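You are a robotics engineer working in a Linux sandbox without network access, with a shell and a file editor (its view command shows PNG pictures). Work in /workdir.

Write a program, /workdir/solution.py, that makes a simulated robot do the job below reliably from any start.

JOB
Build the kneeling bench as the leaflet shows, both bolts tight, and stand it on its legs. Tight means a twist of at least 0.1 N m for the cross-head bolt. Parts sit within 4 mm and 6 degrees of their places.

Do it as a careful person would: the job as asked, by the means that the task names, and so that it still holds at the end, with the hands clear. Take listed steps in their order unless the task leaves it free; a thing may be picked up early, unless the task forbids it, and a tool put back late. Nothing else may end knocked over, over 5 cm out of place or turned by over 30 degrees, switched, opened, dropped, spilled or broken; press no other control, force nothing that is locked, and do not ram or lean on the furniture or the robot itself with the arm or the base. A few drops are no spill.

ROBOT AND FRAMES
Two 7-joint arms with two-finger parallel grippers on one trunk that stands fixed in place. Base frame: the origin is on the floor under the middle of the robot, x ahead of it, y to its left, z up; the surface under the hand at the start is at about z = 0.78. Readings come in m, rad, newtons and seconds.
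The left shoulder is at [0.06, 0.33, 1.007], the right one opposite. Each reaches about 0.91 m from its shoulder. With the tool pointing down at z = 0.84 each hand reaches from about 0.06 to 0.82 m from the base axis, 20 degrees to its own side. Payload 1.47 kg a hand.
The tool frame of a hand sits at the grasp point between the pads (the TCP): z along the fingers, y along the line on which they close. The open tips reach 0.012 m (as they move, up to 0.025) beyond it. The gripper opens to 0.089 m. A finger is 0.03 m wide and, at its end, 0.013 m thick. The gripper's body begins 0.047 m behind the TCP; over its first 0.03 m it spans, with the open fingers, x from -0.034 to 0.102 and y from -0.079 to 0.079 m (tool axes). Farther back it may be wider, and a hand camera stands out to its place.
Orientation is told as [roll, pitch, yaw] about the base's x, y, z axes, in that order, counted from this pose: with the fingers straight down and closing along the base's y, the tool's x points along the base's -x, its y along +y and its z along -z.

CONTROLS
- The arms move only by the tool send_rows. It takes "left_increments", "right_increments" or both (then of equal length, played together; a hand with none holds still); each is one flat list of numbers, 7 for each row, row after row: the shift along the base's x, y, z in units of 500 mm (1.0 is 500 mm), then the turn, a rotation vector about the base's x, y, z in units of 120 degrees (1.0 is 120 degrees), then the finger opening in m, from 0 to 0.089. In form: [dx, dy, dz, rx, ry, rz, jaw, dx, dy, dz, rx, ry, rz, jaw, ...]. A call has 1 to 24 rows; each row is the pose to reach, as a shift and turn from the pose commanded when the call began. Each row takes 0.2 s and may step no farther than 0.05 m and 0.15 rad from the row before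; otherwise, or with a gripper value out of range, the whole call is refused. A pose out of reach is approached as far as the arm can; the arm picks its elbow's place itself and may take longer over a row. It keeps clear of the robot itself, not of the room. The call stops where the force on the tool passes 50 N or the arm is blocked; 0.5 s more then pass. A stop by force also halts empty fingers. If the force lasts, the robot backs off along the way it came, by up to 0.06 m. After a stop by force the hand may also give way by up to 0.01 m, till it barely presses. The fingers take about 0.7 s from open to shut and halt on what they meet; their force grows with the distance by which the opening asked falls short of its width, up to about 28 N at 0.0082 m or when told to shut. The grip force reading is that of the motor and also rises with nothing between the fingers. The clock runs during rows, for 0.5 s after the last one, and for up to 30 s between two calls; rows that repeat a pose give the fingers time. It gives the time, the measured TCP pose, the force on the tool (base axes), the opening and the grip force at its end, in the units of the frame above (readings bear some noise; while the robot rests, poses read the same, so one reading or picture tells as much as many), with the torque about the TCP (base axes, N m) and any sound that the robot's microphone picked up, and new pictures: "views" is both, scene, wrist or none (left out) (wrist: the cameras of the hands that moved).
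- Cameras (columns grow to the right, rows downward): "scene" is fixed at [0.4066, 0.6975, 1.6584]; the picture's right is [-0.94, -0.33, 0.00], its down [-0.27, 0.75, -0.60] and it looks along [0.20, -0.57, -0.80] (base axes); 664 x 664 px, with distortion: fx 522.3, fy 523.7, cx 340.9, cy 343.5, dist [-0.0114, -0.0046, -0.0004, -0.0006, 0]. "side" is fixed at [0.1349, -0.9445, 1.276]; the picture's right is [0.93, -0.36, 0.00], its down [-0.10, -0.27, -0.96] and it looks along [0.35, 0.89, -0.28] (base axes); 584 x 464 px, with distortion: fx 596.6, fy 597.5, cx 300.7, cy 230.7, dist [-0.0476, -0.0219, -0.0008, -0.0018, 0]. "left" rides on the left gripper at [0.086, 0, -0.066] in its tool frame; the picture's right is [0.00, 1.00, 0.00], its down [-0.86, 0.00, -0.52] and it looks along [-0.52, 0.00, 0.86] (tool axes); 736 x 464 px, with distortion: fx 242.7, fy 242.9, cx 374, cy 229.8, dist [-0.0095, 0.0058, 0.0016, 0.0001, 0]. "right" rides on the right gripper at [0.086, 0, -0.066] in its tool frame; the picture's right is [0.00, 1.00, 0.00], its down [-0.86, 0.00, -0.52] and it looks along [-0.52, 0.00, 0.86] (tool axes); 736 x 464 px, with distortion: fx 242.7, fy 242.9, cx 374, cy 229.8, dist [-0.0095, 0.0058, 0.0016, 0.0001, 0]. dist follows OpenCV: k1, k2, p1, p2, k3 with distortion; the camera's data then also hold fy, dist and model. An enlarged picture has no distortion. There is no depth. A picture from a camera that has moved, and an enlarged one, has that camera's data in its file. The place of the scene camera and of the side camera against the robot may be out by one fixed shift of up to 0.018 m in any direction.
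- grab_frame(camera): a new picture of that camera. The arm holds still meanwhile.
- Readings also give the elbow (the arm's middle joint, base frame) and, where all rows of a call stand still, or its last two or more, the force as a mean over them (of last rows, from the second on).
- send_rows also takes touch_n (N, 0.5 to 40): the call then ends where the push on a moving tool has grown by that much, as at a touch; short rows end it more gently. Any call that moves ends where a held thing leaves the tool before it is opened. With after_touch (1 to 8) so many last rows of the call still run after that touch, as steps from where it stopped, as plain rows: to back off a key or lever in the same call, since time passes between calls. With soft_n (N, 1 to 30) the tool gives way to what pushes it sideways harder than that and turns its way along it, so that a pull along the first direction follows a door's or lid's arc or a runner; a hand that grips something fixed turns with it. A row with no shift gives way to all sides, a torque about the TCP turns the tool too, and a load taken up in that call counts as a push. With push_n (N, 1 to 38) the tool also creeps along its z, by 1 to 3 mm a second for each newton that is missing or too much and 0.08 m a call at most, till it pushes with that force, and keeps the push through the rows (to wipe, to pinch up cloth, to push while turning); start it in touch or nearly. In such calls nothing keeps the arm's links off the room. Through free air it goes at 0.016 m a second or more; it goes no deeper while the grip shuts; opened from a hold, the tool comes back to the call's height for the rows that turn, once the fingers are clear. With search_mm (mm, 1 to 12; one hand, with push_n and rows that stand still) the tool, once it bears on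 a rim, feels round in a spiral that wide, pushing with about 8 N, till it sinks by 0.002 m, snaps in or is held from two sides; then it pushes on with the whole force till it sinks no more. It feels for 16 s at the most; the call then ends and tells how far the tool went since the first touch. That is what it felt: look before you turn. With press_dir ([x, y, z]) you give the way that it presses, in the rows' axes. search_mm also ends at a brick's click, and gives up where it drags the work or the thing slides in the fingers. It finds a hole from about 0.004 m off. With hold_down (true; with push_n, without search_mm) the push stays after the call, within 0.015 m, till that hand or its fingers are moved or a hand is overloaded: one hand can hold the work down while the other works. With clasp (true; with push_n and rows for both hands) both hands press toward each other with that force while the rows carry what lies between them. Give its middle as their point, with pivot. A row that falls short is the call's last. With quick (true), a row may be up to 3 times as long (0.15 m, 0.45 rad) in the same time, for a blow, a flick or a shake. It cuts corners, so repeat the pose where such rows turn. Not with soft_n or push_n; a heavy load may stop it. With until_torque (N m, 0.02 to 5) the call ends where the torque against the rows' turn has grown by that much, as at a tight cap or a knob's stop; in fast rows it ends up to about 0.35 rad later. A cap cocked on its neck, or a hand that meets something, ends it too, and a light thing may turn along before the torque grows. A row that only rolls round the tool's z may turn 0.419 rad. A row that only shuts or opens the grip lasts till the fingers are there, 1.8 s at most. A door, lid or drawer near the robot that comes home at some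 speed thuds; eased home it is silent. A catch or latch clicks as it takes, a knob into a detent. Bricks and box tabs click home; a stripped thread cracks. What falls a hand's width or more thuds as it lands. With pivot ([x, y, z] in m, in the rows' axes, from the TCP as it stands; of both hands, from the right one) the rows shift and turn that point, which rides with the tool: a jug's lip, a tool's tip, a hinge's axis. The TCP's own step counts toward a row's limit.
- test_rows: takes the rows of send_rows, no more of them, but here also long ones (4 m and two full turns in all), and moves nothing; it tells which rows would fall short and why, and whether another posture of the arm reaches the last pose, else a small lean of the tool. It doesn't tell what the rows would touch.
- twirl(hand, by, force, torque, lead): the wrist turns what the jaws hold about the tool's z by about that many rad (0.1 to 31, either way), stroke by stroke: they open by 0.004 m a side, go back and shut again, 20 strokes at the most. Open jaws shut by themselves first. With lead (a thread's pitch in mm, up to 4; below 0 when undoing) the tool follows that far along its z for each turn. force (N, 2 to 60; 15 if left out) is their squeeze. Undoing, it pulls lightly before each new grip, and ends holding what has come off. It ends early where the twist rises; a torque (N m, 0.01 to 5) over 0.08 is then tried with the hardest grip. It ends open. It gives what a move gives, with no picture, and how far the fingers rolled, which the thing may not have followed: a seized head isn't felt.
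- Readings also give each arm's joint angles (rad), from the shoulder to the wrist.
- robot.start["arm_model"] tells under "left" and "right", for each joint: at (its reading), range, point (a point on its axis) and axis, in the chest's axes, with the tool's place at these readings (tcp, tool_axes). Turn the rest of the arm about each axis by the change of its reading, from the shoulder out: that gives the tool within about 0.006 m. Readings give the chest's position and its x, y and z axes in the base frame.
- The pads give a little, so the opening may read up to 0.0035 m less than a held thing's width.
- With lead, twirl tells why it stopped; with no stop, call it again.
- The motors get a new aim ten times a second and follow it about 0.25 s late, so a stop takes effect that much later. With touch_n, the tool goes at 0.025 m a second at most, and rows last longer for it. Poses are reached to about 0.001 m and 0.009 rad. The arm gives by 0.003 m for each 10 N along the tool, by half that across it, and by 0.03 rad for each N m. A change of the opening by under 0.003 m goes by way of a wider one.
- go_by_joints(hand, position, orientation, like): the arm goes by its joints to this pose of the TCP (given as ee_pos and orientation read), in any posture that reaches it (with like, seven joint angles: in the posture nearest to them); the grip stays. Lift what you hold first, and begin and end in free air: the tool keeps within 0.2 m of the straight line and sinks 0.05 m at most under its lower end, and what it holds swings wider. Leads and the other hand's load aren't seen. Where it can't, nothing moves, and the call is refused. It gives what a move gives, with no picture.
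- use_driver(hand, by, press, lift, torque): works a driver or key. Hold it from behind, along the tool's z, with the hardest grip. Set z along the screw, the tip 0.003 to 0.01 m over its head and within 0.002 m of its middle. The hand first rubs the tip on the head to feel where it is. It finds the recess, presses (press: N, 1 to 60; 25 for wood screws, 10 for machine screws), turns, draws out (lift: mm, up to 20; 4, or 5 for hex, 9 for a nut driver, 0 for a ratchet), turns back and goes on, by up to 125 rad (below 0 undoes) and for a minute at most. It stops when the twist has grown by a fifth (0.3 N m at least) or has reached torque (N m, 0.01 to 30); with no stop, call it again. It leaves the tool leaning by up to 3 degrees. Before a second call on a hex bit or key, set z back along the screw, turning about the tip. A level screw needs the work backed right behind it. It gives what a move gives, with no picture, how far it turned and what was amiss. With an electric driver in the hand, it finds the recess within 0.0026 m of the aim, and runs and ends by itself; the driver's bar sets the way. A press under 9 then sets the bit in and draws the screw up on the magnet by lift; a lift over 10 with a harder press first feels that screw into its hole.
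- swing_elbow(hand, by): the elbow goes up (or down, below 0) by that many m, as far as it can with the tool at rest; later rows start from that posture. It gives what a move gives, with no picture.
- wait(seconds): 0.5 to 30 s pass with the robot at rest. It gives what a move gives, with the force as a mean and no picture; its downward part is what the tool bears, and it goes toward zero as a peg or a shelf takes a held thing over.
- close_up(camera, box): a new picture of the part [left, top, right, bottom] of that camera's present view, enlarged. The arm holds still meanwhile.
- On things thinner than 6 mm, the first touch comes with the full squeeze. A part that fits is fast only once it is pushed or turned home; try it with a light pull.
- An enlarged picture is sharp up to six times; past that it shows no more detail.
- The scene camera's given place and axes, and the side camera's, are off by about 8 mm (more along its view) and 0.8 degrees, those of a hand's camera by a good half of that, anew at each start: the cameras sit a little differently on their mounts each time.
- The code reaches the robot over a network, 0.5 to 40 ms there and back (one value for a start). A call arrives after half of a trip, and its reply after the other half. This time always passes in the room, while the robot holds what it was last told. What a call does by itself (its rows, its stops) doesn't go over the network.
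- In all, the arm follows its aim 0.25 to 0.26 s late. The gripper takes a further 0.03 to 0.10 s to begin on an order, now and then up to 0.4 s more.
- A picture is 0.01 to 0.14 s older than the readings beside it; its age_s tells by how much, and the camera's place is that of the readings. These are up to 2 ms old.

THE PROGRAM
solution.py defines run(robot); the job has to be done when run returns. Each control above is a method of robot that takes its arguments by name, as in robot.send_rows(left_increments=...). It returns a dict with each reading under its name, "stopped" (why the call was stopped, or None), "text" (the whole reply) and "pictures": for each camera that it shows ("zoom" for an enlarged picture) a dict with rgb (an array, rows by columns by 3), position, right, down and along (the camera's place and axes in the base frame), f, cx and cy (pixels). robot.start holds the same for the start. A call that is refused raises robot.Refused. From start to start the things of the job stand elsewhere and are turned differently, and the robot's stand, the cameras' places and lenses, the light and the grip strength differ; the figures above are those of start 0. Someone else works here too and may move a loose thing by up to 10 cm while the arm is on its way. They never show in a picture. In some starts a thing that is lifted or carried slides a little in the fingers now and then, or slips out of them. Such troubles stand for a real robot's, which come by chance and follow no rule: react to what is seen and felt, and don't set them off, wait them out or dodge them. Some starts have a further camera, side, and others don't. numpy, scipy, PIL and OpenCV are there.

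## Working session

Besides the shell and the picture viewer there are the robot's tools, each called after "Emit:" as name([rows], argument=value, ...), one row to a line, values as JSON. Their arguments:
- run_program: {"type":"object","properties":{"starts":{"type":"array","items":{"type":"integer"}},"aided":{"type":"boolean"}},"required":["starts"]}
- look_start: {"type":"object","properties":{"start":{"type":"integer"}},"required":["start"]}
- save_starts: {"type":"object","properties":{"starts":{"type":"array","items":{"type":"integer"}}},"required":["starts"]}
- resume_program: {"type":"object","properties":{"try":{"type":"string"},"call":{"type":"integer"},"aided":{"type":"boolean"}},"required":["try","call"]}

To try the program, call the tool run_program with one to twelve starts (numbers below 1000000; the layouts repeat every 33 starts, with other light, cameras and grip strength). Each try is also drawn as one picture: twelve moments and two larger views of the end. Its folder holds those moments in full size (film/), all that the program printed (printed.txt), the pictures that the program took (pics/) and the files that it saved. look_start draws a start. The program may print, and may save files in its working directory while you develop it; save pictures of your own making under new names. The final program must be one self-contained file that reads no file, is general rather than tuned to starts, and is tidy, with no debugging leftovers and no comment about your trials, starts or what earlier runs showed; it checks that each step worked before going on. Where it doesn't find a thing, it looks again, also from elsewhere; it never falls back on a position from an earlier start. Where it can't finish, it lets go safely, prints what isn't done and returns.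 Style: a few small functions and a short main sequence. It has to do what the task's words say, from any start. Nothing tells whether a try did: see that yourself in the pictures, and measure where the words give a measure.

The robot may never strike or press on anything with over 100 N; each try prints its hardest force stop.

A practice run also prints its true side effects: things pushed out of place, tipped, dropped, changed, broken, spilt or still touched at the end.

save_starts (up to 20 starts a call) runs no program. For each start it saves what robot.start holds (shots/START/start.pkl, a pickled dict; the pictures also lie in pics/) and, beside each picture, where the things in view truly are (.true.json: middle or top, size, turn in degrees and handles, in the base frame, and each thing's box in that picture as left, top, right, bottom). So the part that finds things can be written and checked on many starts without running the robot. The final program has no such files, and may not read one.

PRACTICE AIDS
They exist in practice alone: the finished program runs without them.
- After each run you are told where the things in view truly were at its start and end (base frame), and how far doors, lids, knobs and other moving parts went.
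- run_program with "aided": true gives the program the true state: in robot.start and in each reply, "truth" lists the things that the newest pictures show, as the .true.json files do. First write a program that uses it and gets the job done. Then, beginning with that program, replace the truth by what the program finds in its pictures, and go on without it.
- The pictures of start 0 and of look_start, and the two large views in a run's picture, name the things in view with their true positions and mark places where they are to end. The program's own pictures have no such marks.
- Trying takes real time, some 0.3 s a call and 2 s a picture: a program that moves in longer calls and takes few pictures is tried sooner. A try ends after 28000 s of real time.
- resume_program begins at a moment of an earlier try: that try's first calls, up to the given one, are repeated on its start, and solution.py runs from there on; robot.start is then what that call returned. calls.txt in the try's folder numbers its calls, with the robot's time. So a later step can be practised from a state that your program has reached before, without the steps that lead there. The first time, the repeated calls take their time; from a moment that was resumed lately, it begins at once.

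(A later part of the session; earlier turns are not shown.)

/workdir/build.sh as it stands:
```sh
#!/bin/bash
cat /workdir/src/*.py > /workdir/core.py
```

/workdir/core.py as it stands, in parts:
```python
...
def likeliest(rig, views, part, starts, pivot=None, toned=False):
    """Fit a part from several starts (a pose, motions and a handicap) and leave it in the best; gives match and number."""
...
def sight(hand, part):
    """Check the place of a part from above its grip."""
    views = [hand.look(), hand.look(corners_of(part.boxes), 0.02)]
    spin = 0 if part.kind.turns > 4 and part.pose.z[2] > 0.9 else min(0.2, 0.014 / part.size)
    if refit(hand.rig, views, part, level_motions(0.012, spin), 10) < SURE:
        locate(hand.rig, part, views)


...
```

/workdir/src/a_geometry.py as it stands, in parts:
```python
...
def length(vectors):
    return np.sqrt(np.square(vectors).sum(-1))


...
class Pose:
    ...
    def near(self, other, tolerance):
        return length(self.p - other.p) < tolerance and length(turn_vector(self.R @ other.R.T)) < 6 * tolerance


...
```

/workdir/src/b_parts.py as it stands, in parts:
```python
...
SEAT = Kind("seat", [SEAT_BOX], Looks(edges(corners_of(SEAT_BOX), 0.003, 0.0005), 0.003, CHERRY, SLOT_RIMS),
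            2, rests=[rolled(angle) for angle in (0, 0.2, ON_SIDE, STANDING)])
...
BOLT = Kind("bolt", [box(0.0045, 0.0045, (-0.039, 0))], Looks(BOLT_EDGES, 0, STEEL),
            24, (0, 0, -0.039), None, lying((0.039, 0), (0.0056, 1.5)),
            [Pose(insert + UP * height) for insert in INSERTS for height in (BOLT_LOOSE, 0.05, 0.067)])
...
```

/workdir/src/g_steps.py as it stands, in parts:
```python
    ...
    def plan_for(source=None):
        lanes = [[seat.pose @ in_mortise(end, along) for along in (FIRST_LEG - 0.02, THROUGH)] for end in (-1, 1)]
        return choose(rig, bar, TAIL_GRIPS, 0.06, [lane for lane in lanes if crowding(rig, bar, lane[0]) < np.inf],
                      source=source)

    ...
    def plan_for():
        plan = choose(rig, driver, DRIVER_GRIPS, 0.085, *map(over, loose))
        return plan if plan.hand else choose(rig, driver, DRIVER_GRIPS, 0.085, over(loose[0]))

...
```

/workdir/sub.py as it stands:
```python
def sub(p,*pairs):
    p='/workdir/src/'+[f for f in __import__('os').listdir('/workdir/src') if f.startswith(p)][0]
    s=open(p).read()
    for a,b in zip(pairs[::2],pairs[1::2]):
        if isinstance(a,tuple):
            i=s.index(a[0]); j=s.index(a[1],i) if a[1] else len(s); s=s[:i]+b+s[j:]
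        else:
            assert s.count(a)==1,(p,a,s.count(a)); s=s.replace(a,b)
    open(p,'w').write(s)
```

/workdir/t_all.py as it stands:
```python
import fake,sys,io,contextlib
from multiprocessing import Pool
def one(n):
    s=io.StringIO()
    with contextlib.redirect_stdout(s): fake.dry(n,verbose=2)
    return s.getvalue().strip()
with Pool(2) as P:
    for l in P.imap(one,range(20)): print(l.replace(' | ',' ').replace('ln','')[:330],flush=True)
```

```bash
cd /workdir && cat src/e_fit.py | sed -n 150,230p; cat src/f_sight.py
```

```text
def with_riders(rig, part):
    return [part] + [other for other in rig.parts if other.carrier is part and other.kind is not SHAFT]


def refit(rig, views, part, motions, rounds=9, toned=False):
    """Fit a part, with all that rides on it, and leave it there; gives the match."""
    motion, match, _ = fit(rig, views, with_riders(rig, part), motions, part.middle, rounds, toned)
    part.put(motion @ part.pose, part.carrier)
    return match


def likeliest(rig, views, part, starts, pivot=None, toned=False):
    """Fit a part from several starts (a pose, motions and a handicap) and leave it in the best; gives match and number."""
    fits = []
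    for number, (pose, motions, handicap) in enumerate(starts):
        part.put(pose, part.carrier)
        centre = part.middle if pivot is None else pivot
        motion, match, count = fit(rig, views, with_riders(rig, part), motions, centre, toned=toned)
        fits.append(((match - handicap - BY_CHANCE) * np.sqrt(count), match, number, motion @ pose))
    _, match, number, pose = max(fits, key=first)
    part.put(pose, part.carrier)
    return match, number


def both_ways(part, pose):
    """A pose and, unless the part would look the same, that pose turned half round the vertical."""
    same = part.kind.turns % 2 == 0 and pose.z[2] > 0.99
    return [pose] if same else [pose, pose.turned(UP * np.pi, pose @ part.kind.boxes[0][0])]


def search(rig, views, part, area, half):
    """Put a part where the views show it best within an area, at its present height; true if it is there."""
    found = [(0.0, part.pose)]
    others = np.concatenate([other.boxes for other in rig.parts if other.kind.looks] + [np.zeros((0, 4, 3))])
    for score, guess in guesses(rig, views, part, area, half, 5):
        for pose in both_ways(part, guess):
            part.put(pose)
            match = refit(rig, views, part, level_motions(0.01, 0.012 / part.size), 5, toned=True)
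            if np.all(gaps(part.boxes, others) > -0.006):
                found.append((match * np.cbrt(score), part.pose))
    part.put(max(found, key=first)[1])
    match = refit(rig, views, part, level_motions(0.005, 0.008 / part.size), toned=True)
    return len(found) > 1 and match > part.kind.looks.least


def rests_there(rig, part, pose):
    """Whether a part could stay in a pose: on the table, not inside anything, and with something under its middle."""
    own, others = placed(part.kind.boxes, pose), rig.boxes(part)
    under = Pose(at_height(own[0, 0], corners_of(own)[:, 2].min()))
    return ((rig.front.inv @ under.p)[1] < 0.1 and gaps(own, others).min() > (-0.04 if part.kind is SEAT else -0.006)
            and (part.kind is SEAT or gaps(placed(box(0.001, 0.001, 0.005), under), others).min() < 0))


def resting_places(rig, views, part, area, half):
    """Likely poses within an area for a part that stands as it did, or rests on the table or on a low thing."""
    boxes, before = rig.boxes(part), part.pose
    tops = np.unique(np.round((boxes[:, 0, 2] + np.abs(boxes[:, 1:, 2]).sum(1)) / 0.004)) * 0.004
    tops = tops[tops < TABLE + (0.01 if part.kind is SEAT else 0.05)]
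    for rest in [before] + [flat(UP * top, heading(before.x)) @ rest for rest in part.kind.rests for top in tops]:
        part.put(rest)
        poses = [pose for _, pose in guesses(rig, views, part, area, half, 40, 0.1) if rests_there(rig, part, pose)]
        yield from (pose for guess in poses[:5] for pose in both_ways(part, guess))


def search_fallen(rig, views, part, area, half):
    """Put a part where the views show it best within an area, however it has come to rest; true if it is there."""
    before, found = part.pose, []
    for pose in list(resting_places(rig, views, part, area, half)):
        part.put(pose)
        toned = refit(rig, views, part, level_motions(0.01, 0.012 / part.size), 5, toned=True)
        reach = np.clip(0.2 * part.size, 0.004, 0.02)
        motion, match, count = fit(rig, views, with_riders(rig, part), level_motions(reach, 0.008 / part.size), part.middle, 7)
        found.append(((toned + match - 2 * BY_CHANCE) * np.sqrt(count), motion @ part.pose))
    best = [pose for _, pose in sorted(found, key=first)[::-1]] + [before]
    starts = [(best[0], level_motions(0.003, 0.003 / part.size), 0)]
    starts += [(pose, all_motions(0.015, 0.12), 0.06) for pose in best[:3 * (part.kind is not BOLT)]]
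    there = likeliest(rig, views, part, starts)[0] > SURE + (-0.02 if part.kind is BOLT else 0.05)
    if not there:
        part.put(before)
    return there

# ---------------------------------------------------------------- finding things

CELL = 0.0002


def ring_mean(image, outer, inner=0.0):
    """For each cell of a patch, the mean over a ring round it."""
    n = int(outer / CELL) + 2
    r = np.hypot(*np.mgrid[-n:n + 1, -n:n + 1])
    weights = np.clip(outer / CELL - r + 0.5, 0, 1) * (np.clip(r - inner / CELL + 0.5, 0, 1) if inner else 1)
    return cv2.filter2D(image, -1, (weights / weights.sum()).astype(np.float32))


def peak(score, near, reach):
    """The point within reach, to a fraction of a cell, at which a patch round a point is greatest; and that value."""
    rim = len(score) // 2 - round(reach / CELL)
    i, j = np.add(np.unravel_index(np.argmax(score[rim:-rim, rim:-rim]), np.array(score.shape) - 2 * rim), rim)
    fine = [0.5 * (a - c) / min(a - 2 * b + c, -1e-9) for a, b, c in (score[i - 1:i + 2, j], score[i, j - 1:j + 2])]
    return near + [*((np.array([i, j]) + np.clip(fine, -1, 1) - len(score) // 2) * CELL), 0], score[i, j]


def patch(view, near, reach):
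    """The colours on a level grid round a point."""
    colours = view.sample(view.rgb.astype(np.float32), grid(flat(near), reach + 0.009, CELL))
    return np.where(np.isnan(colours), np.median(view.rgb, axis=(0, 1)).astype(np.float32), colours)


def find_insert(view, near, reach):
    """A brass ring round a dark hole, within reach of a point; gives the point and the match."""
    red, green, blue = patch(view, near, reach).transpose(2, 0, 1)
    light, yellow = np.log(red + green + blue + 30), (green - blue) / (red + 20)
    ring = ring_mean(yellow, 0.0064, 0.0048) - ring_mean(yellow, 0.0080, 0.0064)
    dark = ring_mean(light, 0.0062, 0.0042) - ring_mean(light, 0.0027)
    return peak(ring * np.clip(dark, 0, 0.6) / 0.6, near, reach)


def find_head(view, near):
    """The bright steel rim of a bolt's head close to a point; gives the point and the match."""
    steel = np.log(patch(view, near, 0.012) + 6) @ np.float32([-1, 0, 2])
    return peak(ring_mean(steel, 0.0051, 0.0036) - ring_mean(steel, 0.0067, 0.0051), near, 0.012)


def find_hole(view, near, radius=0.004, reach=0.02):
    """A dark hole in wood close to a point; gives the point and the match."""
    light = np.log(patch(view, near, reach).sum(2) + 30)
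    return peak(ring_mean(light, radius + 0.0035, radius + 0.001) - ring_mean(light, radius), near, reach)


def agreed(views, finder, near, least):
    """Where several views agree on a feature, close to a point and at its height; None if they do not."""
    points = [point for view in views for point, match in [finder(view, near)] if match > least]
    return np.mean(points, axis=0) if len(points) > 1 and np.ptp(points, axis=0).max() < 0.006 else None


def keeps_its_turn(hand):
    """Whether a hand has a load and sees the table as it is, so that it need not swing the load to look."""
    return hand.held is not None and (hand.pose @ hand.mount).z[2] < -0.6


def look_down(rig, point):
    """A wide and an enlarged picture of the table round a point, by the hand that has a load or else the nearer one."""
    hand = min(rig.hands, key=lambda hand: length(point - hand.shoulder) - bool(hand.held))
    tool = tool_down(at_height(point, 1.15), heading(point - hand.shoulder), 0.54)
    if keeps_its_turn(hand):
        tool = Pose(at_height(point, 1.19), hand.pose.R)
    tool = hand.drawn_in(tool + -0.04 * at_height(tool.x, 0), 0.03)
    if strain(hand, [tool], hand.jaw, hand.obstacles(hand)) < np.inf:
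        travel(hand, tool)
    return [hand.look(), hand.look(at_height(point, TABLE) + 0.04 * unit(at_height(hand.pose.x, 0)), 0.2)]


def find(rig, views, part, area, half, how=search):
    """Search an area for a part, with more pictures from other places for as long as it does not show."""
    for spot in ((0, 0), (0.5, 0.3), (-0.5, 0.3), (0.4, -0.4), (-0.4, -0.4), None):
        if how(rig, views, part, area, half):
            return
        if spot:
            views += look_down(rig, area @ [*np.multiply(spot, half), 0])
    raise Trouble(f"the {part.kind.name} is not to be seen")


def see_inserts(hand, reach):
    """The view, the place on the seat and the point in the room of each insert that the hand sees."""
    seat, seen = hand.rig.seat, []
    for insert in INSERTS:
        view = hand.look(seat.pose @ insert, 0.025)
        point, match = find_insert(view, seat.pose @ insert, reach)
        blockers = np.concatenate([part.boxes for part in hand.rig.parts if part is not seat])
        if match > 0.03 and view.shows(point + 0.008 * np.array([X, -X, Y, -Y]), blockers).all():
            seen.append((view, insert, point))
    return seen


def calibrate(hand):
    """Find how the hand's camera sits on its mount, and the seat, from several views of the two inserts."""
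    seat, seen = hand.rig.seat, []

    def errors(x):
        pose = flat([x[6], x[7], SEAT_TOP + x[9]], x[8])
        for view, _, _ in seen:
            view.adjust(x[:6])
        misses = [1000 * (view.pixels(pose @ insert) - pixel) / view.f for view, insert, pixel in seen]
        return np.r_[np.ravel(misses), 1500 * x[9], 100 * x[:3], 70 * x[3:6]]

    for along, height, yaw in ((0.15, 0.27, 0), (-0.15, 0.27, 0), (0, 0.25, -1.3 * hand.sign),
                               (0, 0.05, -1.35), (0, 0.05, 1.35)):
        pose = tool_down(seat.pose @ [along * hand.sign, 0, height], heading(-seat.pose.y) + yaw)
        if height < 0.1 and strain(hand, [pose], OPEN, hand.rig.boxes()) == np.inf:
            continue
        travel(hand, hand.drawn_in(pose))
        seen += [(view, insert, view.pixels(point)) for view, insert, point in see_inserts(hand, 0.022)]
        if len(seen) < 2:
            raise Trouble("the seat's inserts are not to be seen")
        start = np.r_[hand.fix, seat.pose.p[:2], heading(seat.pose.x), 0]
        result = least_squares(errors, start, x_scale=0.001, loss="soft_l1", f_scale=2.0)
        hand.fix = result.x[:6]
        seat.put(flat([*result.x[6:8], SEAT_TOP], result.x[8]))


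def find_seat(rig):
    views = [hand.look() for hand in rig.hands]
    for hand in rig.hands:
        hand.move(hand.drawn_in(hand.pose.at_height(max(hand.pose.p[2], 1.1))))
    seat = Part(SEAT, rig.front)
    find(rig, views, seat, rig.front, (0.45, 0.25))
    rig.parts.append(seat)
    rig.front = seat.pose
    for hand in rig.hands[::-1]:
        calibrate(hand)


def survey(rig):
    """Find all the other things, which stand behind and beside the seat."""
    spots = ((0.38, 0.0), (0.28, -0.2), (0.14, -0.2), (0.03, -0.12), (-0.16, -0.15))
    views = [view for spot in spots for view in look_down(rig, rig.front @ [*spot, 0])]
    for kind, height in ((MAT, TABLE), (POWER_DRIVER, DRIVER_TIP), (DRIVER, DRIVER_TIP), (LEG, LEG_FOOT), (LEG, LEG_FOOT),
                         (BAR, TABLE + 0.009), (BOLT, TABLE + 0.039), (BOLT, TABLE + 0.039)):
        part = Part(kind, flat(UP * height))
        find(rig, views, part, rig.front @ Pose([0.1, -0.2, 0]), (0.45, 0.32))
        rig.parts.append(part)
    left, right = sorted((leg.pose.p for leg in rig.all(LEG)), key=lambda point: -point @ rig.front.x)
    driver, beside = rig.one(DRIVER), rig.one(POWER_DRIVER).pose.p
    rig.parts += [Part(HOLDER, flat(at_height(left + 0.06 * unit(right - left), TABLE), heading(right - left))),
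                  Part(TOOL_BLOCK, flat(at_height((driver.pose.p + beside) / 2, TABLE), heading(beside - driver.pose.p))),
                  Part(SHAFT, driver.pose)]
    rig.one(SHAFT).put(driver.pose, driver)
    rig.driver_home = driver.pose


# ---------------------------------------------------------------- keeping track of things

def belongs(rig, part):
    """Whether a part is where the leaflet puts it on the seat; for the bar, at least through one leg."""
    local = rig.seat.pose.inv @ part.pose
    if part.kind is LEG:
        foot = np.array([LEG.lead, np.negative(LEG.lead)])
        return any(length(local @ foot - foot - slot).max() < 0.007 for slot in SLOTS) and local.z[2] > 0.98
    if part.kind is BAR and abs(local.x[0]) > 0.98:
        to_legs = (SLOTS[:, 0] - local.p[0]) / local.x[0]
        return any(abs(far) < 0.19 and length((local @ (far * X) - UP * MORTISE)[1:]) < 0.009 for far in to_legs)
    return part.kind is BOLT and length(local.p - INSERTS - UP * 0.035).min() < 0.007 and local.z[2] > 0.95


def head_shows(views, bolt):
    return any(match > 0.7 and length(point - bolt.pose.p) < 0.004
               for view in views for point, match in [find_head(view, bolt.pose.p)])


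def find_in_bench(rig, views, part, reach, least):
    """Try the poses that a part can keep in the bench, within reach of its last place; true if it is in one."""
    seat, before = rig.seat, part.pose
    nests = [seat.pose @ nest for nest in part.kind.nests if length(seat.pose @ nest.p - before.p) < reach]
    if not nests or (part.kind is BOLT and part.fitted):
        nests = [before]
    play = np.r_[shifts(seat.pose.x * (0.007 if part.kind is BAR else 0.002), seat.pose.y * 0.002), turns(UP * 0.015)]
    match, number = likeliest(rig, views, part, [(nest, play, 0) for nest in nests])
    if match < least or (part.kind is BOLT and not head_shows(views, part)):
        part.put(before, part.carrier)
        return False
    part.put(nests[number] if part.kind is LEG else part.pose)
    part.put(part.pose, seat if belongs(rig, part) else None)
    return True


def locate(rig, part, views=()):
    """Find a part that has left its place, however it has come to rest nearby."""
    part.lost, area = True, flat(part.middle, heading(rig.front.x))
    views = [*views, *(view for side in (0.07, -0.07) for view in look_down(rig, area @ (side * X)))]
    if not (part.kind.nests and find_in_bench(rig, views, part, 0.1, SURE + 0.08)):
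        find(rig, views, part, area, 0.2, search_fallen)
        part.put(part.pose, rig.seat if belongs(rig, part) else None)
    part.lost = False


def sight(hand, part):
    """Check the place of a part from above its grip."""
    views = [hand.look(), hand.look(corners_of(part.boxes), 0.02)]
    spin = 0 if part.kind.turns > 4 and part.pose.z[2] > 0.9 else min(0.2, 0.014 / part.size)
    if refit(hand.rig, views, part, level_motions(0.012, spin), 10) < SURE:
        locate(hand.rig, part, views)


def sight_held_bolt(hand):
    """See how far the pads have squeezed the held bolt's head inward, and whether the bolt hangs to one side."""
    rig, bolt, before, tool = hand.rig, hand.held, hand.held.pose, hand.pose
    views = [hand.look(), hand.look([bolt.lead, before.p - 0.025 * tool.z], 0.015)]
    play = shifts(tool.y * 0.0006, tool.z * 0.001)
    starts = [(before, play[:1], 0)] + [(before + -slide * tool.z, play, 0.05) for slide in np.arange(-0.006, 0.025, 0.003)]
    straight, _ = likeliest(rig, views, bolt, starts, toned=True)
    askew = np.r_[turns(cross(tool.y, before.z) * 0.04), play[:1]]
    motion, match, _ = fit(rig, views, [bolt], askew, bolt.pose.p, toned=True)
    swing, slide = turn_vector(motion.R) * (match > straight + 0.04), (bolt.pose.p - before.p) @ tool.z
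    bolt.put(before.turned(swing, before.p) + slide * tool.z, hand)


def sight_held(hand):
    """See whether the held part has slid down or turned between the pads."""
    part, tool = hand.held, hand.pose
    if part.kind is BOLT:
        return sight_held_bolt(hand)
    views = [hand.look(), hand.look(part.pose @ [part.kind.lead, np.multiply(part.kind.lead, (1, -1, 1))], 0.04)]
    (across, down, pitch), before, pads, up = part.kind.slip, part.pose, tool @ (0.012 * UP), way_up(tool)
    play = np.r_[shifts(tool.y * 0.002), turns(tool.x * 0.015, tool.z * 0.015)]
    step = min(pitch, 0.007 / length(part.lead - pads))
    slips = np.r_[shifts(up * down, cross(tool.y, up) * across), turns(tool.y * step), play / 3]
    doubt = 0.09 if part.kind is LEG else 0.02  # a leg shows little of its pitch
    starts = [(before, play, 0), (before, np.r_[slips[:1], play / 2], 0.03)]
    starts += [(before.turned(tool.y * k * step, pads), slips, doubt) for k in range(-int(pitch / step), int(pitch / step) + 1)]
    match, slid = likeliest(hand.rig, views, part, starts, pads)
    motion = part.pose @ before.inv if slid else Pose()
    shift, swing = motion @ pads - pads, turn_vector(motion.R) @ tool.y
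    part.put(before.turned(tool.y * swing, pads) + (shift - (shift @ tool.y) * tool.y), hand)
    if match < 0.38:
        part.lost = True
        raise Trouble(f"the {part.kind.name} has turned in the fingers")


def seat_stays(hand):
    """Whether the seat still looks best where it is thought to be."""
    rig, views = hand.rig, [hand.look()]
    here, near = (fit(rig, views, [rig.seat] + rig.fitted(LEG), level_motions(reach, 5 * reach), rig.seat.middle)[1]
                  for reach in (0.001, 0.012))
    return here > max(near - 0.04, SURE - 0.05)


def sight_seat(hand, views):
    """Check the seat's place by its outline and, where they show, by its inserts."""
    rig, seat = hand.rig, hand.rig.seat
    motion, match, _ = fit(rig, views, [seat] + rig.fitted(LEG), level_motions(0.01, 0.05), seat.middle, 10)
    if match < SURE:
        return locate(rig, seat, views)
    seat.put(motion @ seat.pose)
    seen = see_inserts(hand, 0.005)
    if len(seen) == 2:
        seat.put(flat(at_height((seen[0][2] + seen[1][2]) / 2, SEAT_TOP), heading(seen[1][2] - seen[0][2])))
    elif seen:
        seat.put(seat.pose + (seen[0][2] - seat.pose @ seen[0][1]))


def inspect(hand, kind=None):
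    """Look the work over from above: where the seat is, and whether the parts of a kind sit as they should."""
    rig, seat = hand.rig, hand.rig.seat
    for _ in range(3):
        before = seat.pose
        tool = tool_down(before @ [0.02 * hand.sign, 0.03, 0.27], heading(-before.y), 0.25)
        travel(hand, hand.drawn_in(Pose(tool.p + UP * 0.07, hand.pose.R) if keeps_its_turn(hand) else tool))
        views = [hand.look(), hand.look(before @ (INSERTS + UP * 0.03), 0.03)]
        sight_seat(hand, views)
        if seat.pose.near(before, 0.012):
            break
    for part in rig.fitted(kind):
        if not find_in_bench(rig, views, part, 0.04, SURE + 0.05 * (kind is LEG)):
            locate(rig, part, views)


def sight_tip(hand, target):
    """Find the held driver's shiny tip against three different grounds; gives the pictures of a target taken on the way."""
    rig, driver, tool, views, of_target = hand.rig, hand.held, hand.pose, [], []
    for side in (-0.038, 0.038, 0):
        hand.move(hand.drawn_in(tool + (side * tool.y - 0.012 * at_height(tool.x, 0)), 0.002))
        views.append(hand.look(driver.pose @ [0.02 * UP, -0.01 * UP], 0.03))
        of_target.append(hand.look(target, 0.035))
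    riding = [copy.copy(views[-1]) for _ in views]
    for rider, view in zip(riding, views):
        rider.colours = view.colours
    shaft, swings = rig.one(SHAFT), turns(tool.y * 0.05, tool.x * 0.02)
    starts = [(driver.pose.turned(tool.y * pitch, hand.pose.p), swings, abs(pitch)) for pitch in (0, 0.08, -0.08)]
    if likeliest(rig, riding, shaft, starts, hand.pose.p)[0] > SURE:
        driver.put(shaft.pose, hand)
    shaft.put(driver.pose, driver)
    return of_target
```

```bash
cd /workdir && python - <<'E'
from sub import sub
sub('g', '''    for _ in range(5):
        plan = plan_for()
        if plan.hand is None:
            part.lost''', '''    confirmed = False
    for _ in range(5):
        plan = plan_for()
        if plan.hand is None:
            part.lost''',
'''        if not part.fitted:
            sight(plan.hand, part)
        if part.pose.near(expected, 0.008) and plan.hand.pose.near(above, 0.002):
            return plan
''','''        if part.fitted or confirmed:
            return plan
        sight(plan.hand, part)
        confirmed = part.pose.near(expected, 0.008)
        if confirmed and plan.hand.pose.near(above, 0.002):
            return plan
''')
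sub('e', '''    there = likeliest(rig, views, part, starts)[0] > SURE + (-0.02 if part.kind is BOLT else 0.05)
''','''    match, _ = likeliest(rig, views, part, starts)
    unmoved = part.kind is not BOLT and length(part.middle - middle) < 0.005
    there = match > SURE + (-0.06 if unmoved else -0.02 if part.kind in (BOLT, SEAT) else 0.05)
''','''    before, found = part.pose, []
    for pose in list(resting''','''    before, middle, found = part.pose, part.middle, []
    for pose in list(resting''')
E
sed -n '/def near/,/^$/p' src/a_geometry.py; sed -n 1,135p src/g_steps.py; cat src/h_main.py; grep -n "SURE =\|BY_CHANCE" src/*.py | head -5; sed -n '/^class Kind/,/^class Part/p' src/b_parts.py | head -90
```

```text
    def near(self, other, tolerance):
        return length(self.p - other.p) < tolerance and length(turn_vector(self.R @ other.R.T)) < 6 * tolerance



# ---------------------------------------------------------------- picking up and putting in

def approach(rig, part, plan_for, rise):
    """Bring the best hand over a part, looking again until the part is where it was thought to be."""
    confirmed = False
    for _ in range(5):
        plan = plan_for()
        if plan.hand is None:
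            part.lost = not part.carrier
            raise Trouble(f"no hand can get at the {part.kind.name}")
        if plan.hand is part.carrier:
            return plan
        expected, tool = plan.ways[0][0], plan.ways[0][0] @ plan.grip.pose
        part.put(expected, part.carrier)
        plan.hand.jaw = plan.grip.jaw
        travel(plan.hand, tool + way_up(tool) * rise)
        above = plan.hand.pose
        if part.fitted or confirmed:
            return plan
        sight(plan.hand, part)
        confirmed = part.pose.near(expected, 0.008)
        if confirmed and plan.hand.pose.near(above, 0.002):
            return plan
    raise Trouble(f"the {part.kind.name} does not stay in its place")


def close_on(hand, part, grip):
    """Go down to a grip and shut the fingers, which centre the part between them."""
    goal, hand.wide = part.pose @ grip.pose, grip.jaw
    up = way_up(goal)
    hand.settle(goal + up * (up @ (hand.pose.p - goal.p)))
    if hand.move(goal + up * 0.002, 0.025, touch_n=6):
        raise Trouble(f"the fingers met something above the {part.kind.name}")
    hand.settle(goal)
    hand.grip(0)
    if not -0.004 < hand.opening - grip.width < 0.003:
        part.lost = True
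        raise Trouble(f"the fingers did not close on the {part.kind.name}")
    error, part.source = goal.p - hand.pose.p, part.pose
    part.put(hand.pose @ grip.pose.inv + (error - (error @ goal.y) * goal.y), hand)


def pick(rig, part, plan_for, rise, lift):
    plan = approach(rig, part, plan_for, rise)
    if part.fitted:
        raise Trouble(f"the {part.kind.name} is in the bench already")
    if not part.carrier:
        close_on(plan.hand, part, plan.grip)
        plan.hand.shift(UP * lift, 0.05)
    sight_held(plan.hand)
    return plan


def bring(hand, place):
    """Carry the held part to a place in the seat's frame, and check both the seat and the hold once more there."""
    seat = hand.rig.seat
    travel(hand, seat.pose @ place @ hand.held.local.inv)
    if not seat_stays(hand):
        inspect(hand)
        travel(hand, seat.pose @ place @ hand.held.local.inv)
    sight_held(hand)


def feel(hand, spot, lift):
    """Touch a spot with the held part's lead, which tells how far down that is, and lift it again."""
    part = hand.held
    hand.shift(at_height(spot - part.lead, 0))
    if not hand.shift(UP * (spot[2] - 0.02 - part.lead[2]), 0.025, touch_n=3):
        raise Trouble(f"the {part.kind.name} does not meet what is under it")
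    part.put(part.pose + UP * (spot[2] - part.lead[2]), hand)
    hand.shift(UP * lift)


def insert(hand, goal, way, depth, offsets, force, firm):
    """Feel the held part into an opening that begins so deep before a goal; on the rim, try a little aside."""
    part, lead = hand.held, hand.held.kind.lead
    to_go = lambda: (goal @ lead - part.lead) @ way
    if hand.move((goal + -way * (depth + 0.003)) @ part.local.inv, 0.025, part.lead, touch_n=2 * force):
        raise Trouble(f"the {part.kind.name} met something early")
    for offset in offsets:
        before = goal + (offset - way * (depth + 0.003))
        hand.settle(before @ part.local.inv, before @ lead)
        hand.shift(way * (to_go() - depth + 0.0075), 0.015, touch_n=force)
        if to_go() < depth - 0.0045:
            hand.shift(way * (to_go() + 0.001), 0.025, touch_n=firm)
            if to_go() < max(0.004, 0.15 * depth):
                return
        hand.shift(way * (to_go() - depth - 0.003))
    raise Trouble(f"the {part.kind.name} does not go in")


def let_go(hand, pose, carrier, retreat):
    """Open the fingers on a part that now rests in a pose, and draw them away."""
    part = hand.held
    hand.grip(hand.wide)
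    part.put(pose, carrier)
    hand.shift(retreat)


def put_back(hand):
    """Return the held part to the place from which it was taken."""
    part = hand.held
    if part.kind is DRIVER:
        return put_driver_back(hand.rig)
    travel(hand, (part.source + UP * 0.025) @ part.local.inv)
    hand.shift(-UP * 0.035, 0.025, touch_n=3)
    let_go(hand, part.source, None, UP * 0.06)


def relay(rig, part, grips, spots, plan_from):
    """Set a part down on the seat, at the spot from which it can best be taken anew."""
    seat = rig.seat
    plan_to = lambda spot: choose(rig, part, grips, 0.06, upright_ways(part, seat.pose @ spot, 0.05))

    def cost(spot):
        total = crowding(rig, part, seat.pose @ spot + UP * 0.012)
        for plan in (plan_to, lambda spot: plan_from(seat.pose @ spot)):
            total += plan(spot).cost if total < np.inf else 0
        return total

    spot = min(spots, key=cost)
    plan = pick(rig, part, lambda: plan_to(spot), 0.06, 0.03)
    hand, spot = plan.hand, seat.pose.inv @ plan.ways[1][0]
    bring(hand, spot + UP * 0.025)
    hand.move((seat.pose @ spot + -UP * 0.006) @ part.local.inv, 0.025, touch_n=3)
    let_go(hand, seat.pose @ spot, None, -0.05 * hand.pose.z)


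def around(a, b, count):
    """Offsets in steps of two vectors, nearest first."""
    steps = sorted(itertools.product(range(-3, 4), repeat=2), key=lambda step: np.hypot(step[0], 1.1 * step[1]))
    return [i * a + j * b for i, j in steps[:1] + steps[:count]]



# ---------------------------------------------------------------- the job

def get_ready(rig):
    if rig.driver_home is None:
        del rig.parts[1:]
        find_seat(rig)
        survey(rig)


def back_away(hand, keep=True):
    """Get a hand clear of the work; a part that it cannot keep is set down, and is then to be looked for."""
    rig, part = hand.rig, hand.held
    gripped = part and hand.opening > 0.004
    if gripped and keep and not part.lost and part.kind is not SEAT and not (part.kind is BAR and belongs(rig, part)):
        return
    if part:
        if gripped:
            with contextlib.suppress(Trouble):
                hand.shift(-UP * 0.12, 0.025, touch_n=3)
        part.put(part.pose)
        part.lost = True
    if part or hand.pose.p[2] < TRAVEL:
        hand.grip(max(hand.jaw, hand.wide))
        with contextlib.suppress(Trouble):
            hand.move(hand.drawn_in(hand.pose @ Pose(-0.06 * UP), 0.005), 0.025, touch_n=10)


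def recover(rig):
    """After a mishap: get the hands clear, and see anew where things are."""
    for hand in rig.hands:
        back_away(hand)
    if rig.driver_home is None:
        return
    for part in rig.parts:
        if part.lost:
            locate(rig, part)
    if len(rig.tight) == 2:
        return
    for hand in rig.hands:
        if hand.held and hand.held.kind in (BAR, DRIVER):
            with contextlib.suppress(Trouble):
                put_back(hand)
    if not any(hand.held for hand in rig.hands):
        hand = min(rig.hands, key=lambda hand: length(rig.seat.middle - hand.shoulder))
        inspect(hand, next((kind for kind in (BOLT, BAR) if rig.fitted(kind)), LEG))


def finish(rig):
    for hand in rig.hands:
        back_away(hand, keep=False)
    for hand in rig.hands:
        park(hand)


STEPS = (("finding the parts", get_ready), ("setting the legs", set_legs), ("fitting the locking bar", fit_bar),
         ("putting the bolts in", set_bolts), ("tightening the bolts", tighten), ("standing the bench up", stand_up))


def run(robot):
    rig, done = Rig(robot), 0
    for attempt in range(10):
        try:
            if attempt:
                recover(rig)
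            for done, (_, step) in enumerate(STEPS):
                step(rig)
            print("The bench is built, its bolts are tight and it stands on its legs.")
            break
        except Exception as trouble:
            print(f"Trouble with {STEPS[done][0]}: {trouble}")
    else:
        print("Not done:", ", ".join(name for name, _ in STEPS[done:]))
    try:
        finish(rig)
    except Exception as trouble:
        print(f"The hands are not back at rest: {trouble}")
src/e_fit.py:4:BY_CHANCE, SURE = 0.25, 0.45
src/e_fit.py:169:        fits.append(((match - handicap - BY_CHANCE) * np.sqrt(count), match, number, motion @ pose))
src/e_fit.py:223:        found.append(((toned + match - 2 * BY_CHANCE) * np.sqrt(count), motion @ part.pose))
```

```bash
cd /workdir && python - <<'E'
from sub import sub
sub('g', '''        confirmed = part.pose.near(expected, 0.008)
        if confirmed and plan.hand.pose.near(above, 0.002):
            return plan
''','''        if part.pose.near(expected, 0.008) and plan.hand.pose.near(above, 0.002):
            return plan
        confirmed = length(part.pose.p - expected.p) < 0.005 and part.pose.z @ expected.z > 0.99
''')
E
./build.sh; sed -n 1,146p src/b_parts.py; (time OMP_NUM_THREADS=1 python t_all.py) 2>&1 | tail -30
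```

```text
# ---------------------------------------------------------------- the things of the job

def edges(corners, rounding, spacing):
    """Points along the edges of a convex body less its rounding, each with its tangent and its faces' normals."""
    corners = np.array(corners, float)
    hull, rows = ConvexHull(corners - rounding * np.sign(corners - corners.mean(0))), []
    for (i, k), j in np.ndenumerate(hull.neighbors):
        normals = hull.equations[[i, j], :3]
        a, b = hull.points[np.delete(hull.simplices[i], k)]
        if i < j and normals[0] @ normals[1] < 0.999:
            count = int(np.ceil(np.sqrt(length(b - a) / spacing)))
            rows += [[a + (b - a) * (n + 0.5) / count, unit(b - a), *normals] for n in range(count)]
    return np.array(rows)


def corners_of(boxes):
    boxes = np.reshape(boxes, (-1, 4, 3))
    return (boxes[:, :1] + np.array(list(itertools.product((-1, 1), repeat=3))) @ boxes[:, 1:]).reshape(-1, 3)


def rod(*rings, without=0):
    """The edges of a round body through rings of some radius and height, without its top (1) or bottom (-1)."""
    angles = np.linspace(0, 2 * np.pi, 16, endpoint=False)
    rows = edges([(r * np.cos(a), r * np.sin(a), z) for a in angles for r, z in rings], 0, 0.001)
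    return rows[(without * rows[:, 2:, 2]).max(1) < 0.99]


def rims(hollow, *frames):
    """The edges round a hollow's top, for each frame that has one in its x-y plane: points, tangents and normals."""
    rows = hollow[(hollow[:, 2, 2] > 0.99) != (hollow[:, 3, 2] > 0.99)]
    rows[:, 2:] = UP
    return np.concatenate([placed(rows, frame) for frame in frames])


def pit(half_x, half_y):
    return edges(corners_of(box(half_x, half_y, (-0.01, 0))), 0, 0.001)


# The seat's frame lies on its upturned face, x to the robot's left and y toward the robot.
SEAT_TOP, LEG_FOOT, DRIVER_TIP = TABLE + 0.02, TABLE + 0.014, TABLE + 0.006
SLOT_DEPTH, LEG_FACE = 0.012, 0.009
SLOTS = np.array([[-0.16, 0, -SLOT_DEPTH], [0.16, 0, -SLOT_DEPTH]])
INSERTS = np.array([[-0.085, 0, 0], [0.085, 0, 0]])
BAR_HOLES = INSERTS + UP * 0.009
MORTISE, BAR_RESTS, BAR_TOP = 0.020, 0.019, 0.028
BOLT_LOOSE, BOLT_TIGHT, PITCH, RECESS = 0.0375, 0.032, 0.001, 0.0033

# boxes: for keeping clear; turns: like poses about z; lead: the point that enters an opening first;
# slip: how far it may move in the fingers (across, down, in pitch); rests: the ways it may lie about;
# nests: the poses that it can keep in the bench, in the seat's frame.
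Kind = namedtuple("Kind", "name boxes looks turns lead slip rests nests", defaults=(None, 1, (0, 0, 0), None, (), ()))
# tone: weights for the logarithms of red, green and blue that give a high sum on the thing and a low one on the table.
Looks = namedtuple("Looks", "edges rounding tone marks least", defaults=(np.zeros((0, 4, 3)), 0.3))
CHERRY, RED, YELLOW, GREEN, STEEL = np.float32([(16, -24, 8), (2, -2, 0), (-3, 6, -3), (-4, 4, 0), (-5, 0, 3.7)])

SEAT_BOX, BAR_BOX, POWER_BOX = box(0.21, 0.08, (-0.02, 0)), box(0.183, 0.018, 0.009), box(0.021, 0.021, (0.111, 0.22))
LEG_CORNERS = [(x, y, z) for x in (-0.009, 0.009) for y, z in ((-0.065, 0), (0.065, 0), (0.065, 0.156), (-0.065, 0.174))]
BAR_CORNERS = corners_of([box(0.171, 0.018, 0.009), box(0.183, 0.015, 0.006)])
SLOT_RIMS = rims(pit(0.0095, 0.0655), *(Pose(at_height(slot, 0)) for slot in SLOTS))
MORTISE_RIMS = rims(pit(0.01, 0.019), *(Pose([side * LEG_FACE, 0, 0.032], turn(side * Y * np.pi / 2)) for side in (-1, 1)))
HOLE_RIMS = rims(rod((0.0033, -0.01), (0.0033, 0)), *map(Pose, BAR_HOLES))
BOLT_EDGES = np.concatenate([rod((0.0046, 0), (0.0054, -0.001), (0.0054, -0.004)),
                             rod((0.0029, -0.012), (0.0029, -0.0375), (0.0015, -0.039), without=1)])
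HANDLE_EDGES = np.concatenate([rod((0.0117, 0.0892), (0.0117, 0.1), without=1),
                               rod((0.0108, 0.106), (0.0135, 0.13), (0.0145, 0.165), (0.0125, 0.186), (0.0095, 0.19), without=-1)])
# Places of the bar's middle along the seat: its nose meets the first leg, the first push ends, it meets the second.
FIRST_LEG, THROUGH, SECOND_LEG = -0.352, -0.135, -0.032
ON_SIDE, STANDING, ON_EDGE = np.radians(95.9), np.radians(172.1), turn(X * np.pi / 2)
PROFILE = np.array([(0, y, z) for y, z in ((0.08, 0), (-0.08, 0), (0.08, -0.02), (-0.08, -0.02),
                                           (0.065, 0.144), (-0.065, 0.162))])


def rolled(angle, clear=0.0):
    """The seat's frame with the bench rolled toward the robot by an angle, centred over a place on the table."""
    R = turn(-angle * X)
    outline = PROFILE @ R.T
    return Pose([0, -(outline[:, 1].min() + outline[:, 1].max()) / 2, clear - outline[:, 2].min()], R)


def in_mortise(end, along):
    """The bar's pose on the seat with its middle so far along, coming from one end (-1 or 1)."""
    return flat([-end * along, 0, MORTISE], 0 if end < 0 else np.pi)


def bar_rests(end, along):
    """The bar's pose once it is let go: level in both legs, else with its longer end hanging down."""
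    pose, inside = in_mortise(end, along) + UP * (BAR_RESTS - MORTISE), along - FIRST_LEG - 2 * LEG_FACE
    if along < -0.169:
        return pose.turned(pose.y * -min(0.11, 0.03 / (0.366 - inside)), np.array([end * (0.16 + LEG_FACE), 0, 0.01]))
    return pose.turned(pose.y * 0.01 / inside * (along < SECOND_LEG), np.array([end * (0.16 - LEG_FACE), 0, 0.01]))


def lying(*ways):
    """Poses on a level top, for each height above it and turn about y."""
    return [Pose(UP * height, turn(Y * angle)) for height, angle in ways]


SEAT = Kind("seat", [SEAT_BOX], Looks(edges(corners_of(SEAT_BOX), 0.003, 0.0005), 0.003, CHERRY, SLOT_RIMS),
            2, rests=[rolled(angle) for angle in (0, 0.2, ON_SIDE, STANDING)])
LEG = Kind("leg", [box(0.009, 0.065, (0, 0.174))], Looks(edges(LEG_CORNERS, 0.0015, 0.0003), 0.0015, CHERRY, MORTISE_RIMS),
           1, (0, 0.065, 0), (0.008, 0.03, 0.07), lying((0, 0), (0.009, np.pi / 2), (0.009, -np.pi / 2)),
           [pose for slot in SLOTS for pose in (Pose(slot), Pose(slot + UP * SLOT_DEPTH), *(
               Pose(slot).turned(side * 0.092 * X, slot - side * Y * 0.065) for side in (-1, 1)))])
BAR = Kind("locking bar", [BAR_BOX], Looks(edges(BAR_CORNERS, 0.001, 0.0005), 0.001, CHERRY, HOLE_RIMS),
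           2, (0.183, 0, 0), (0.006, 0.008, 0.15), lying((0.009, 0)) + [Pose(UP * 0.018, ON_EDGE)],
           [bar_rests(end, along) for end in (-1, 1) for along in np.arange(-0.336, 0.005, 0.012)])
BOLT = Kind("bolt", [box(0.0045, 0.0045, (-0.039, 0))], Looks(BOLT_EDGES, 0, STEEL),
            24, (0, 0, -0.039), None, lying((0.039, 0), (0.0056, 1.5)),
            [Pose(insert + UP * height) for insert in INSERTS for height in (BOLT_LOOSE, 0.05, 0.067)])
DRIVER = Kind("driver", [box(0.0125, 0.0125, (0.09, 0.19))], Looks(HANDLE_EDGES, 0, YELLOW),
              24, (0, 0, 0), (0.001, 0.025, 0.005), lying((0.009, 1.535)))
SHAFT = Kind("shaft", [box(0.003, 0.003, (0, 0.09))], Looks(rod((0.0006, 0), (0.0028, 0.01), (0.0028, 0.025), without=1), 0, STEEL))
POWER_DRIVER = Kind("electric driver", [POWER_BOX, box(0.013, 0.013, (0, 0.111))],
                    Looks(edges(corners_of(POWER_BOX), 0.006, 0.0003), 0.0057, RED), 4)
TOOL_BLOCK = Kind("tool block", [box(0.095, 0.035, (0, 0.07))])
HOLDER = Kind("leg holder", [box(0.095, 0.08, (0, 0.03))])
MAT = Kind("mat", [box(0.305, 0.09, (0, 0.125))],
           Looks(edges(corners_of(box(0.305, 0.085, (0.03, 0.05))), 0, 0.002), 0, GREEN, least=0.15), 2)
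TABLE_TOP = Kind("table", [box(1.5, 1.5, (-0.1, 0))])


class Part:
    """A thing on the table, or one that rides on a carrier: a hand or the seat."""

    def __init__(self, kind, pose):
        self.kind, self.lost, self.source = kind, False, pose
        self.put(pose)

    def put(self, pose, carrier=None):
        self.carrier, self.local = carrier, carrier.pose.inv @ pose if carrier else pose

    pose = property(lambda self: self.carrier.pose @ self.local if self.carrier else self.local)
    boxes = property(lambda self: placed(self.kind.boxes, self.pose))
    middle = property(lambda self: self.boxes[0, 0])
    lead = property(lambda self: self.pose @ self.kind.lead)
    size = property(lambda self: length(self.kind.boxes[0][1:]).max())
    fitted = property(lambda self: isinstance(self.carrier, Part))

    def goes_with(self, thing):
        return thing is self or thing is self.carrier or (isinstance(self.carrier, Part) and self.carrier.goes_with(thing))

    def alike(self, pose):
        """The poses in which the part looks and fits the same as in this one."""
        return [pose @ flat(yaw=2 * np.pi * k / self.kind.turns) for k in range(self.kind.turns)]

0 ok t=462 calls=248 cpu=7 leg:l 0.45 r0.7 s163 leg:l 0.15 r-2.4 s58 loc:l 0.00 r-0.2 s153 loc:r 0.18 r1.4 s162 loc:r 0.05 r0.8 s190 loc:r 0.00 r0.8 s164 bol:l 0.00 r-0.0 s151 bol:l 0.00 r0.0 s71 dri:l 0.00 r0.1 s191 sea:r 0.00 r0.7 s141 sea:r 0.10 r0.8 s93
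1 ok t=490 calls=261 cpu=8 leg:r 0.30 r-0.4 s94 leg:r 0.00 r-0.4 s198 loc:l 0.00 r0.4 s135 loc:r 0.18 r1.3 s37 loc:r 0.05 r1.3 s62 loc:l 0.00 r-0.4 s170 bol:r 0.00 r1.4 s220 bol:r 0.00 r0.9 s224 dri:l 0.00 r0.7 s236 sea:l 0.00 r-0.4 s156 sea:l 0.10 r-0.5 s119
2 ok t=474 calls=255 cpu=7 leg:r 0.45 r-0.8 s156 leg:l 0.00 r0.7 s153 loc:l 0.00 r0.1 s237 loc:r 0.18 r1.1 s250 loc:r 0.05 r0.7 s180 loc:r 0.00 r0.7 s208 bol:l 0.00 r0.2 s195 bol:r 0.00 r-0.5 s62 dri:l 0.00 r-0.3 s218 sea:r 0.00 r0.6 s232 sea:l 0.10 r-0.7 s245
3 ok t=475 calls=255 cpu=7 leg:l 0.45 r0.3 s245 leg:l 0.00 r0.3 s131 loc:l 0.00 r0.1 s245 loc:r 0.18 r1.5 s219 loc:r 0.05 r0.9 s226 loc:l 0.00 r-0.8 s235 bol:l 0.00 r-0.1 s55 bol:l 0.15 r0.2 s54 dri:l 0.00 r-0.4 s229 sea:r 0.00 r0.8 s238 sea:r 0.10 r0.9 s185
4 ok t=450 calls=244 cpu=6 leg:l 0.45 r0.2 s136 leg:l 0.15 r0.3 s46 loc:l 0.00 r0.0 s57 loc:r 0.18 r1.4 s144 loc:r 0.05 r0.9 s160 loc:r 0.00 r0.8 s135 bol:r 0.15 r-0.5 s52 bol:l 0.00 r-1.5 s56 dri:l 0.00 r-0.0 s95 sea:l 0.00 r-1.1 s195 sea:l 0.10 r-1.2 s135
5 ok t=467 calls=255 cpu=7 leg:l 0.45 r0.5 s233 leg:l 0.00 r0.5 s97 loc:l 0.00 r0.6 s171 loc:r 0.18 r1.4 s250 loc:r 0.05 r0.8 s229 loc:r 0.00 r0.7 s253 bol:l 0.15 r-1.0 s86 bol:l 0.45 r-1.9 s233 dri:l 0.00 r0.2 s197 sea:r 0.00 r0.7 s230 sea:r 0.10 r0.8 s180
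6 ok t=473 calls=256 cpu=7 leg:l 0.45 r0.4 s239 leg:l 0.00 r0.5 s134 loc:l 0.20 r0.0 s202 loc:r 0.18 r1.2 s217 loc:r 0.05 r0.7 s232 loc:r 0.00 r0.6 s248 bol:l 0.00 r0.1 s127 bol:r 0.00 r0.7 s163 dri:l 0.00 r-0.0 s223 sea:r 0.00 r0.6 s222 sea:r 0.10 r0.7 s176
7 ok t=470 calls=253 cpu=7 leg:l 0.45 r-0.2 s191 leg:l 0.00 r-0.0 s79 loc:l 0.20 r-0.1 s164 loc:r 0.18 r2.0 s250 loc:r 0.05 r0.8 s194 loc:r 0.00 r0.8 s168 bol:l 0.00 r0.3 s106 bol:l 0.30 r0.1 s36 dri:l 0.00 r0.2 s105 sea:r 0.00 r0.7 s145 sea:r 0.10 r0.8 s97
8 ok t=458 calls=248 cpu=7 leg:l 0.45 r0.6 s249 leg:l 0.00 r0.6 s113 loc:l 0.00 r0.1 s232 loc:r 0.18 r1.2 s241 loc:r 0.05 r0.9 s187 loc:l 0.00 r-0.7 s200 bol:l 0.00 r0.2 s241 bol:l 0.00 r0.3 s112 dri:l 0.00 r-0.1 s200 sea:r 0.00 r0.7 s234 sea:l 0.10 r-0.8 s246
9 ok t=461 calls=249 cpu=7 leg:l 0.45 r0.3 s213 leg:l 0.00 r0.3 s81 loc:l 0.00 r-1.2 s111 loc:r 0.18 r1.3 s155 loc:r 0.05 r0.8 s195 loc:r 0.00 r0.7 s168 bol:r 0.00 r-0.5 s83 bol:l 0.30 r2.4 s165 dri:l 0.00 r0.3 s225 sea:r 0.00 r0.7 s143 sea:r 0.10 r0.7 s97
10 ok t=460 calls=248 cpu=6 leg:l 0.45 r0.3 s181 leg:l 0.15 r0.4 s87 loc:l 0.00 r-0.0 s132 loc:r 0.18 r1.4 s168 loc:r 0.05 r0.8 s188 loc:r 0.00 r0.8 s163 bol:l 0.15 r-0.8 s74 bol:l 0.30 r0.3 s58 dri:l 0.00 r0.4 s147 sea:r 0.00 r0.8 s140 sea:r 0.10 r0.8 s91
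11 ok t=455 calls=246 cpu=8 leg:l 0.45 r0.7 s236 leg:l 0.00 r-2.5 s101 loc:l 0.00 r-0.2 s200 loc:r 0.18 r1.2 s114 loc:r 0.05 r0.6 s193 loc:r 0.00 r0.5 s162 bol:l 0.00 r0.2 s152 bol:l 0.00 r0.5 s237 dri:l 0.00 r-0.2 s240 sea:r 0.00 r0.5 s134 sea:r 0.10 r0.6 s94
12 ok t=474 calls=255 cpu=8 leg:l 0.45 r0.0 s243 leg:l 0.00 r0.1 s121 loc:l 0.00 r0.1 s247 loc:r 0.18 r1.8 s189 loc:r 0.05 r0.7 s211 loc:r 0.00 r0.6 s239 bol:r 0.15 r-0.5 s77 bol:r 0.00 r1.1 s128 dri:l 0.00 r0.3 s233 sea:r 0.00 r0.6 s244 sea:r 0.10 r0.7 s197
13 ok t=467 calls=250 cpu=6 leg:l 0.30 r-0.2 s142 leg:l 0.00 r-0.2 s68 loc:l 0.00 r0.4 s135 loc:r 0.18 r2.0 s220 loc:r 0.05 r0.8 s168 loc:r 0.00 r0.7 s141 bol:l 0.00 r0.1 s90 bol:l 0.00 r-0.2 s131 dri:l 0.00 r0.4 s248 sea:r 0.00 r0.7 s117 sea:r 0.27 r0.9 s116
14 ok t=480 calls=259 cpu=8 leg:r 0.45 r-0.7 s141 leg:r 0.00 r-0.5 s74 loc:l 0.20 r0.2 s223 loc:r 0.18 r1.4 s174 loc:r 0.05 r1.0 s163 loc:l 0.00 r-0.7 s236 bol:l 0.00 r0.6 s218 bol:l 0.45 r-1.6 s245 dri:l 0.00 r-0.3 s185 sea:l 0.00 r-0.7 s225 sea:l 0.10 r-0.8 s175
15 ok t=485 calls=261 cpu=9 leg:l 0.30 r0.1 s84 leg:l 0.00 r0.2 s184 loc:l 0.20 r0.1 s247 loc:r 0.18 r1.4 s194 loc:r 0.05 r0.9 s186 loc:l 0.00 r-0.6 s186 bol:l 0.00 r-0.0 s156 bol:r 0.15 r-0.6 s60 dri:l 0.00 r0.3 s222 sea:r 0.00 r0.8 s232 sea:r 0.10 r0.7 s228
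16 ok t=466 calls=248 cpu=7 leg:l 0.45 r0.7 s158 leg:l 0.15 r-2.4 s55 loc:l 0.00 r-0.1 s122 loc:r 0.18 r2.0 s211 loc:r 0.05 r0.8 s160 loc:r 0.00 r0.7 s133 bol:l 0.00 r0.7 s58 bol:l 0.30 r0.1 s44 dri:l 0.00 r-0.4 s195 sea:r 0.00 r0.7 s109 sea:r 0.27 r0.8 s109
17 ok t=481 calls=257 cpu=8 leg:r 0.45 r-0.8 s237 leg:r 0.00 r2.5 s185 loc:l 0.20 r0.6 s245 loc:r 0.18 r1.3 s55 loc:r 0.05 r1.3 s73 loc:l 0.00 r-0.4 s159 bol:r 0.00 r-0.4 s97 bol:r 0.00 r-0.8 s186 dri:r 0.00 r-0.8 s83 sea:l 0.00 r-0.4 s144 sea:l 0.10 r-0.5 s107
18 ok t=478 calls=256 cpu=7 leg:r 0.45 r-0.8 s102 leg:l 0.00 r0.5 s65 loc:l 0.20 r0.2 s214 loc:r 0.18 r1.7 s135 loc:r 0.05 r1.2 s192 loc:l 0.00 r-0.6 s214 bol:r 0.00 r1.1 s169 bol:r 0.15 r0.9 s55 dri:l 0.00 r0.4 s218 sea:l 0.00 r-0.6 s202 sea:r 0.10 r0.8 s195
19 ok t=450 calls=242 cpu=8 leg:r 0.45 r-0.9 s141 leg:r 0.00 r-0.6 s96 loc:r 0.00 r-1.1 s73 loc:r 0.18 r1.4 s159 loc:r 0.05 r0.9 s146 loc:r 0.00 r0.8 s170 bol:r 0.00 r0.4 s55 bol:r 0.00 r0.6 s85 dri:r 0.70 r-2.2 s46 sea:r 0.00 r0.7 s192 sea:r 0.10 r0.8 s247

real	1m15.225s
user	2m24.339s
sys	0m0.606s
```

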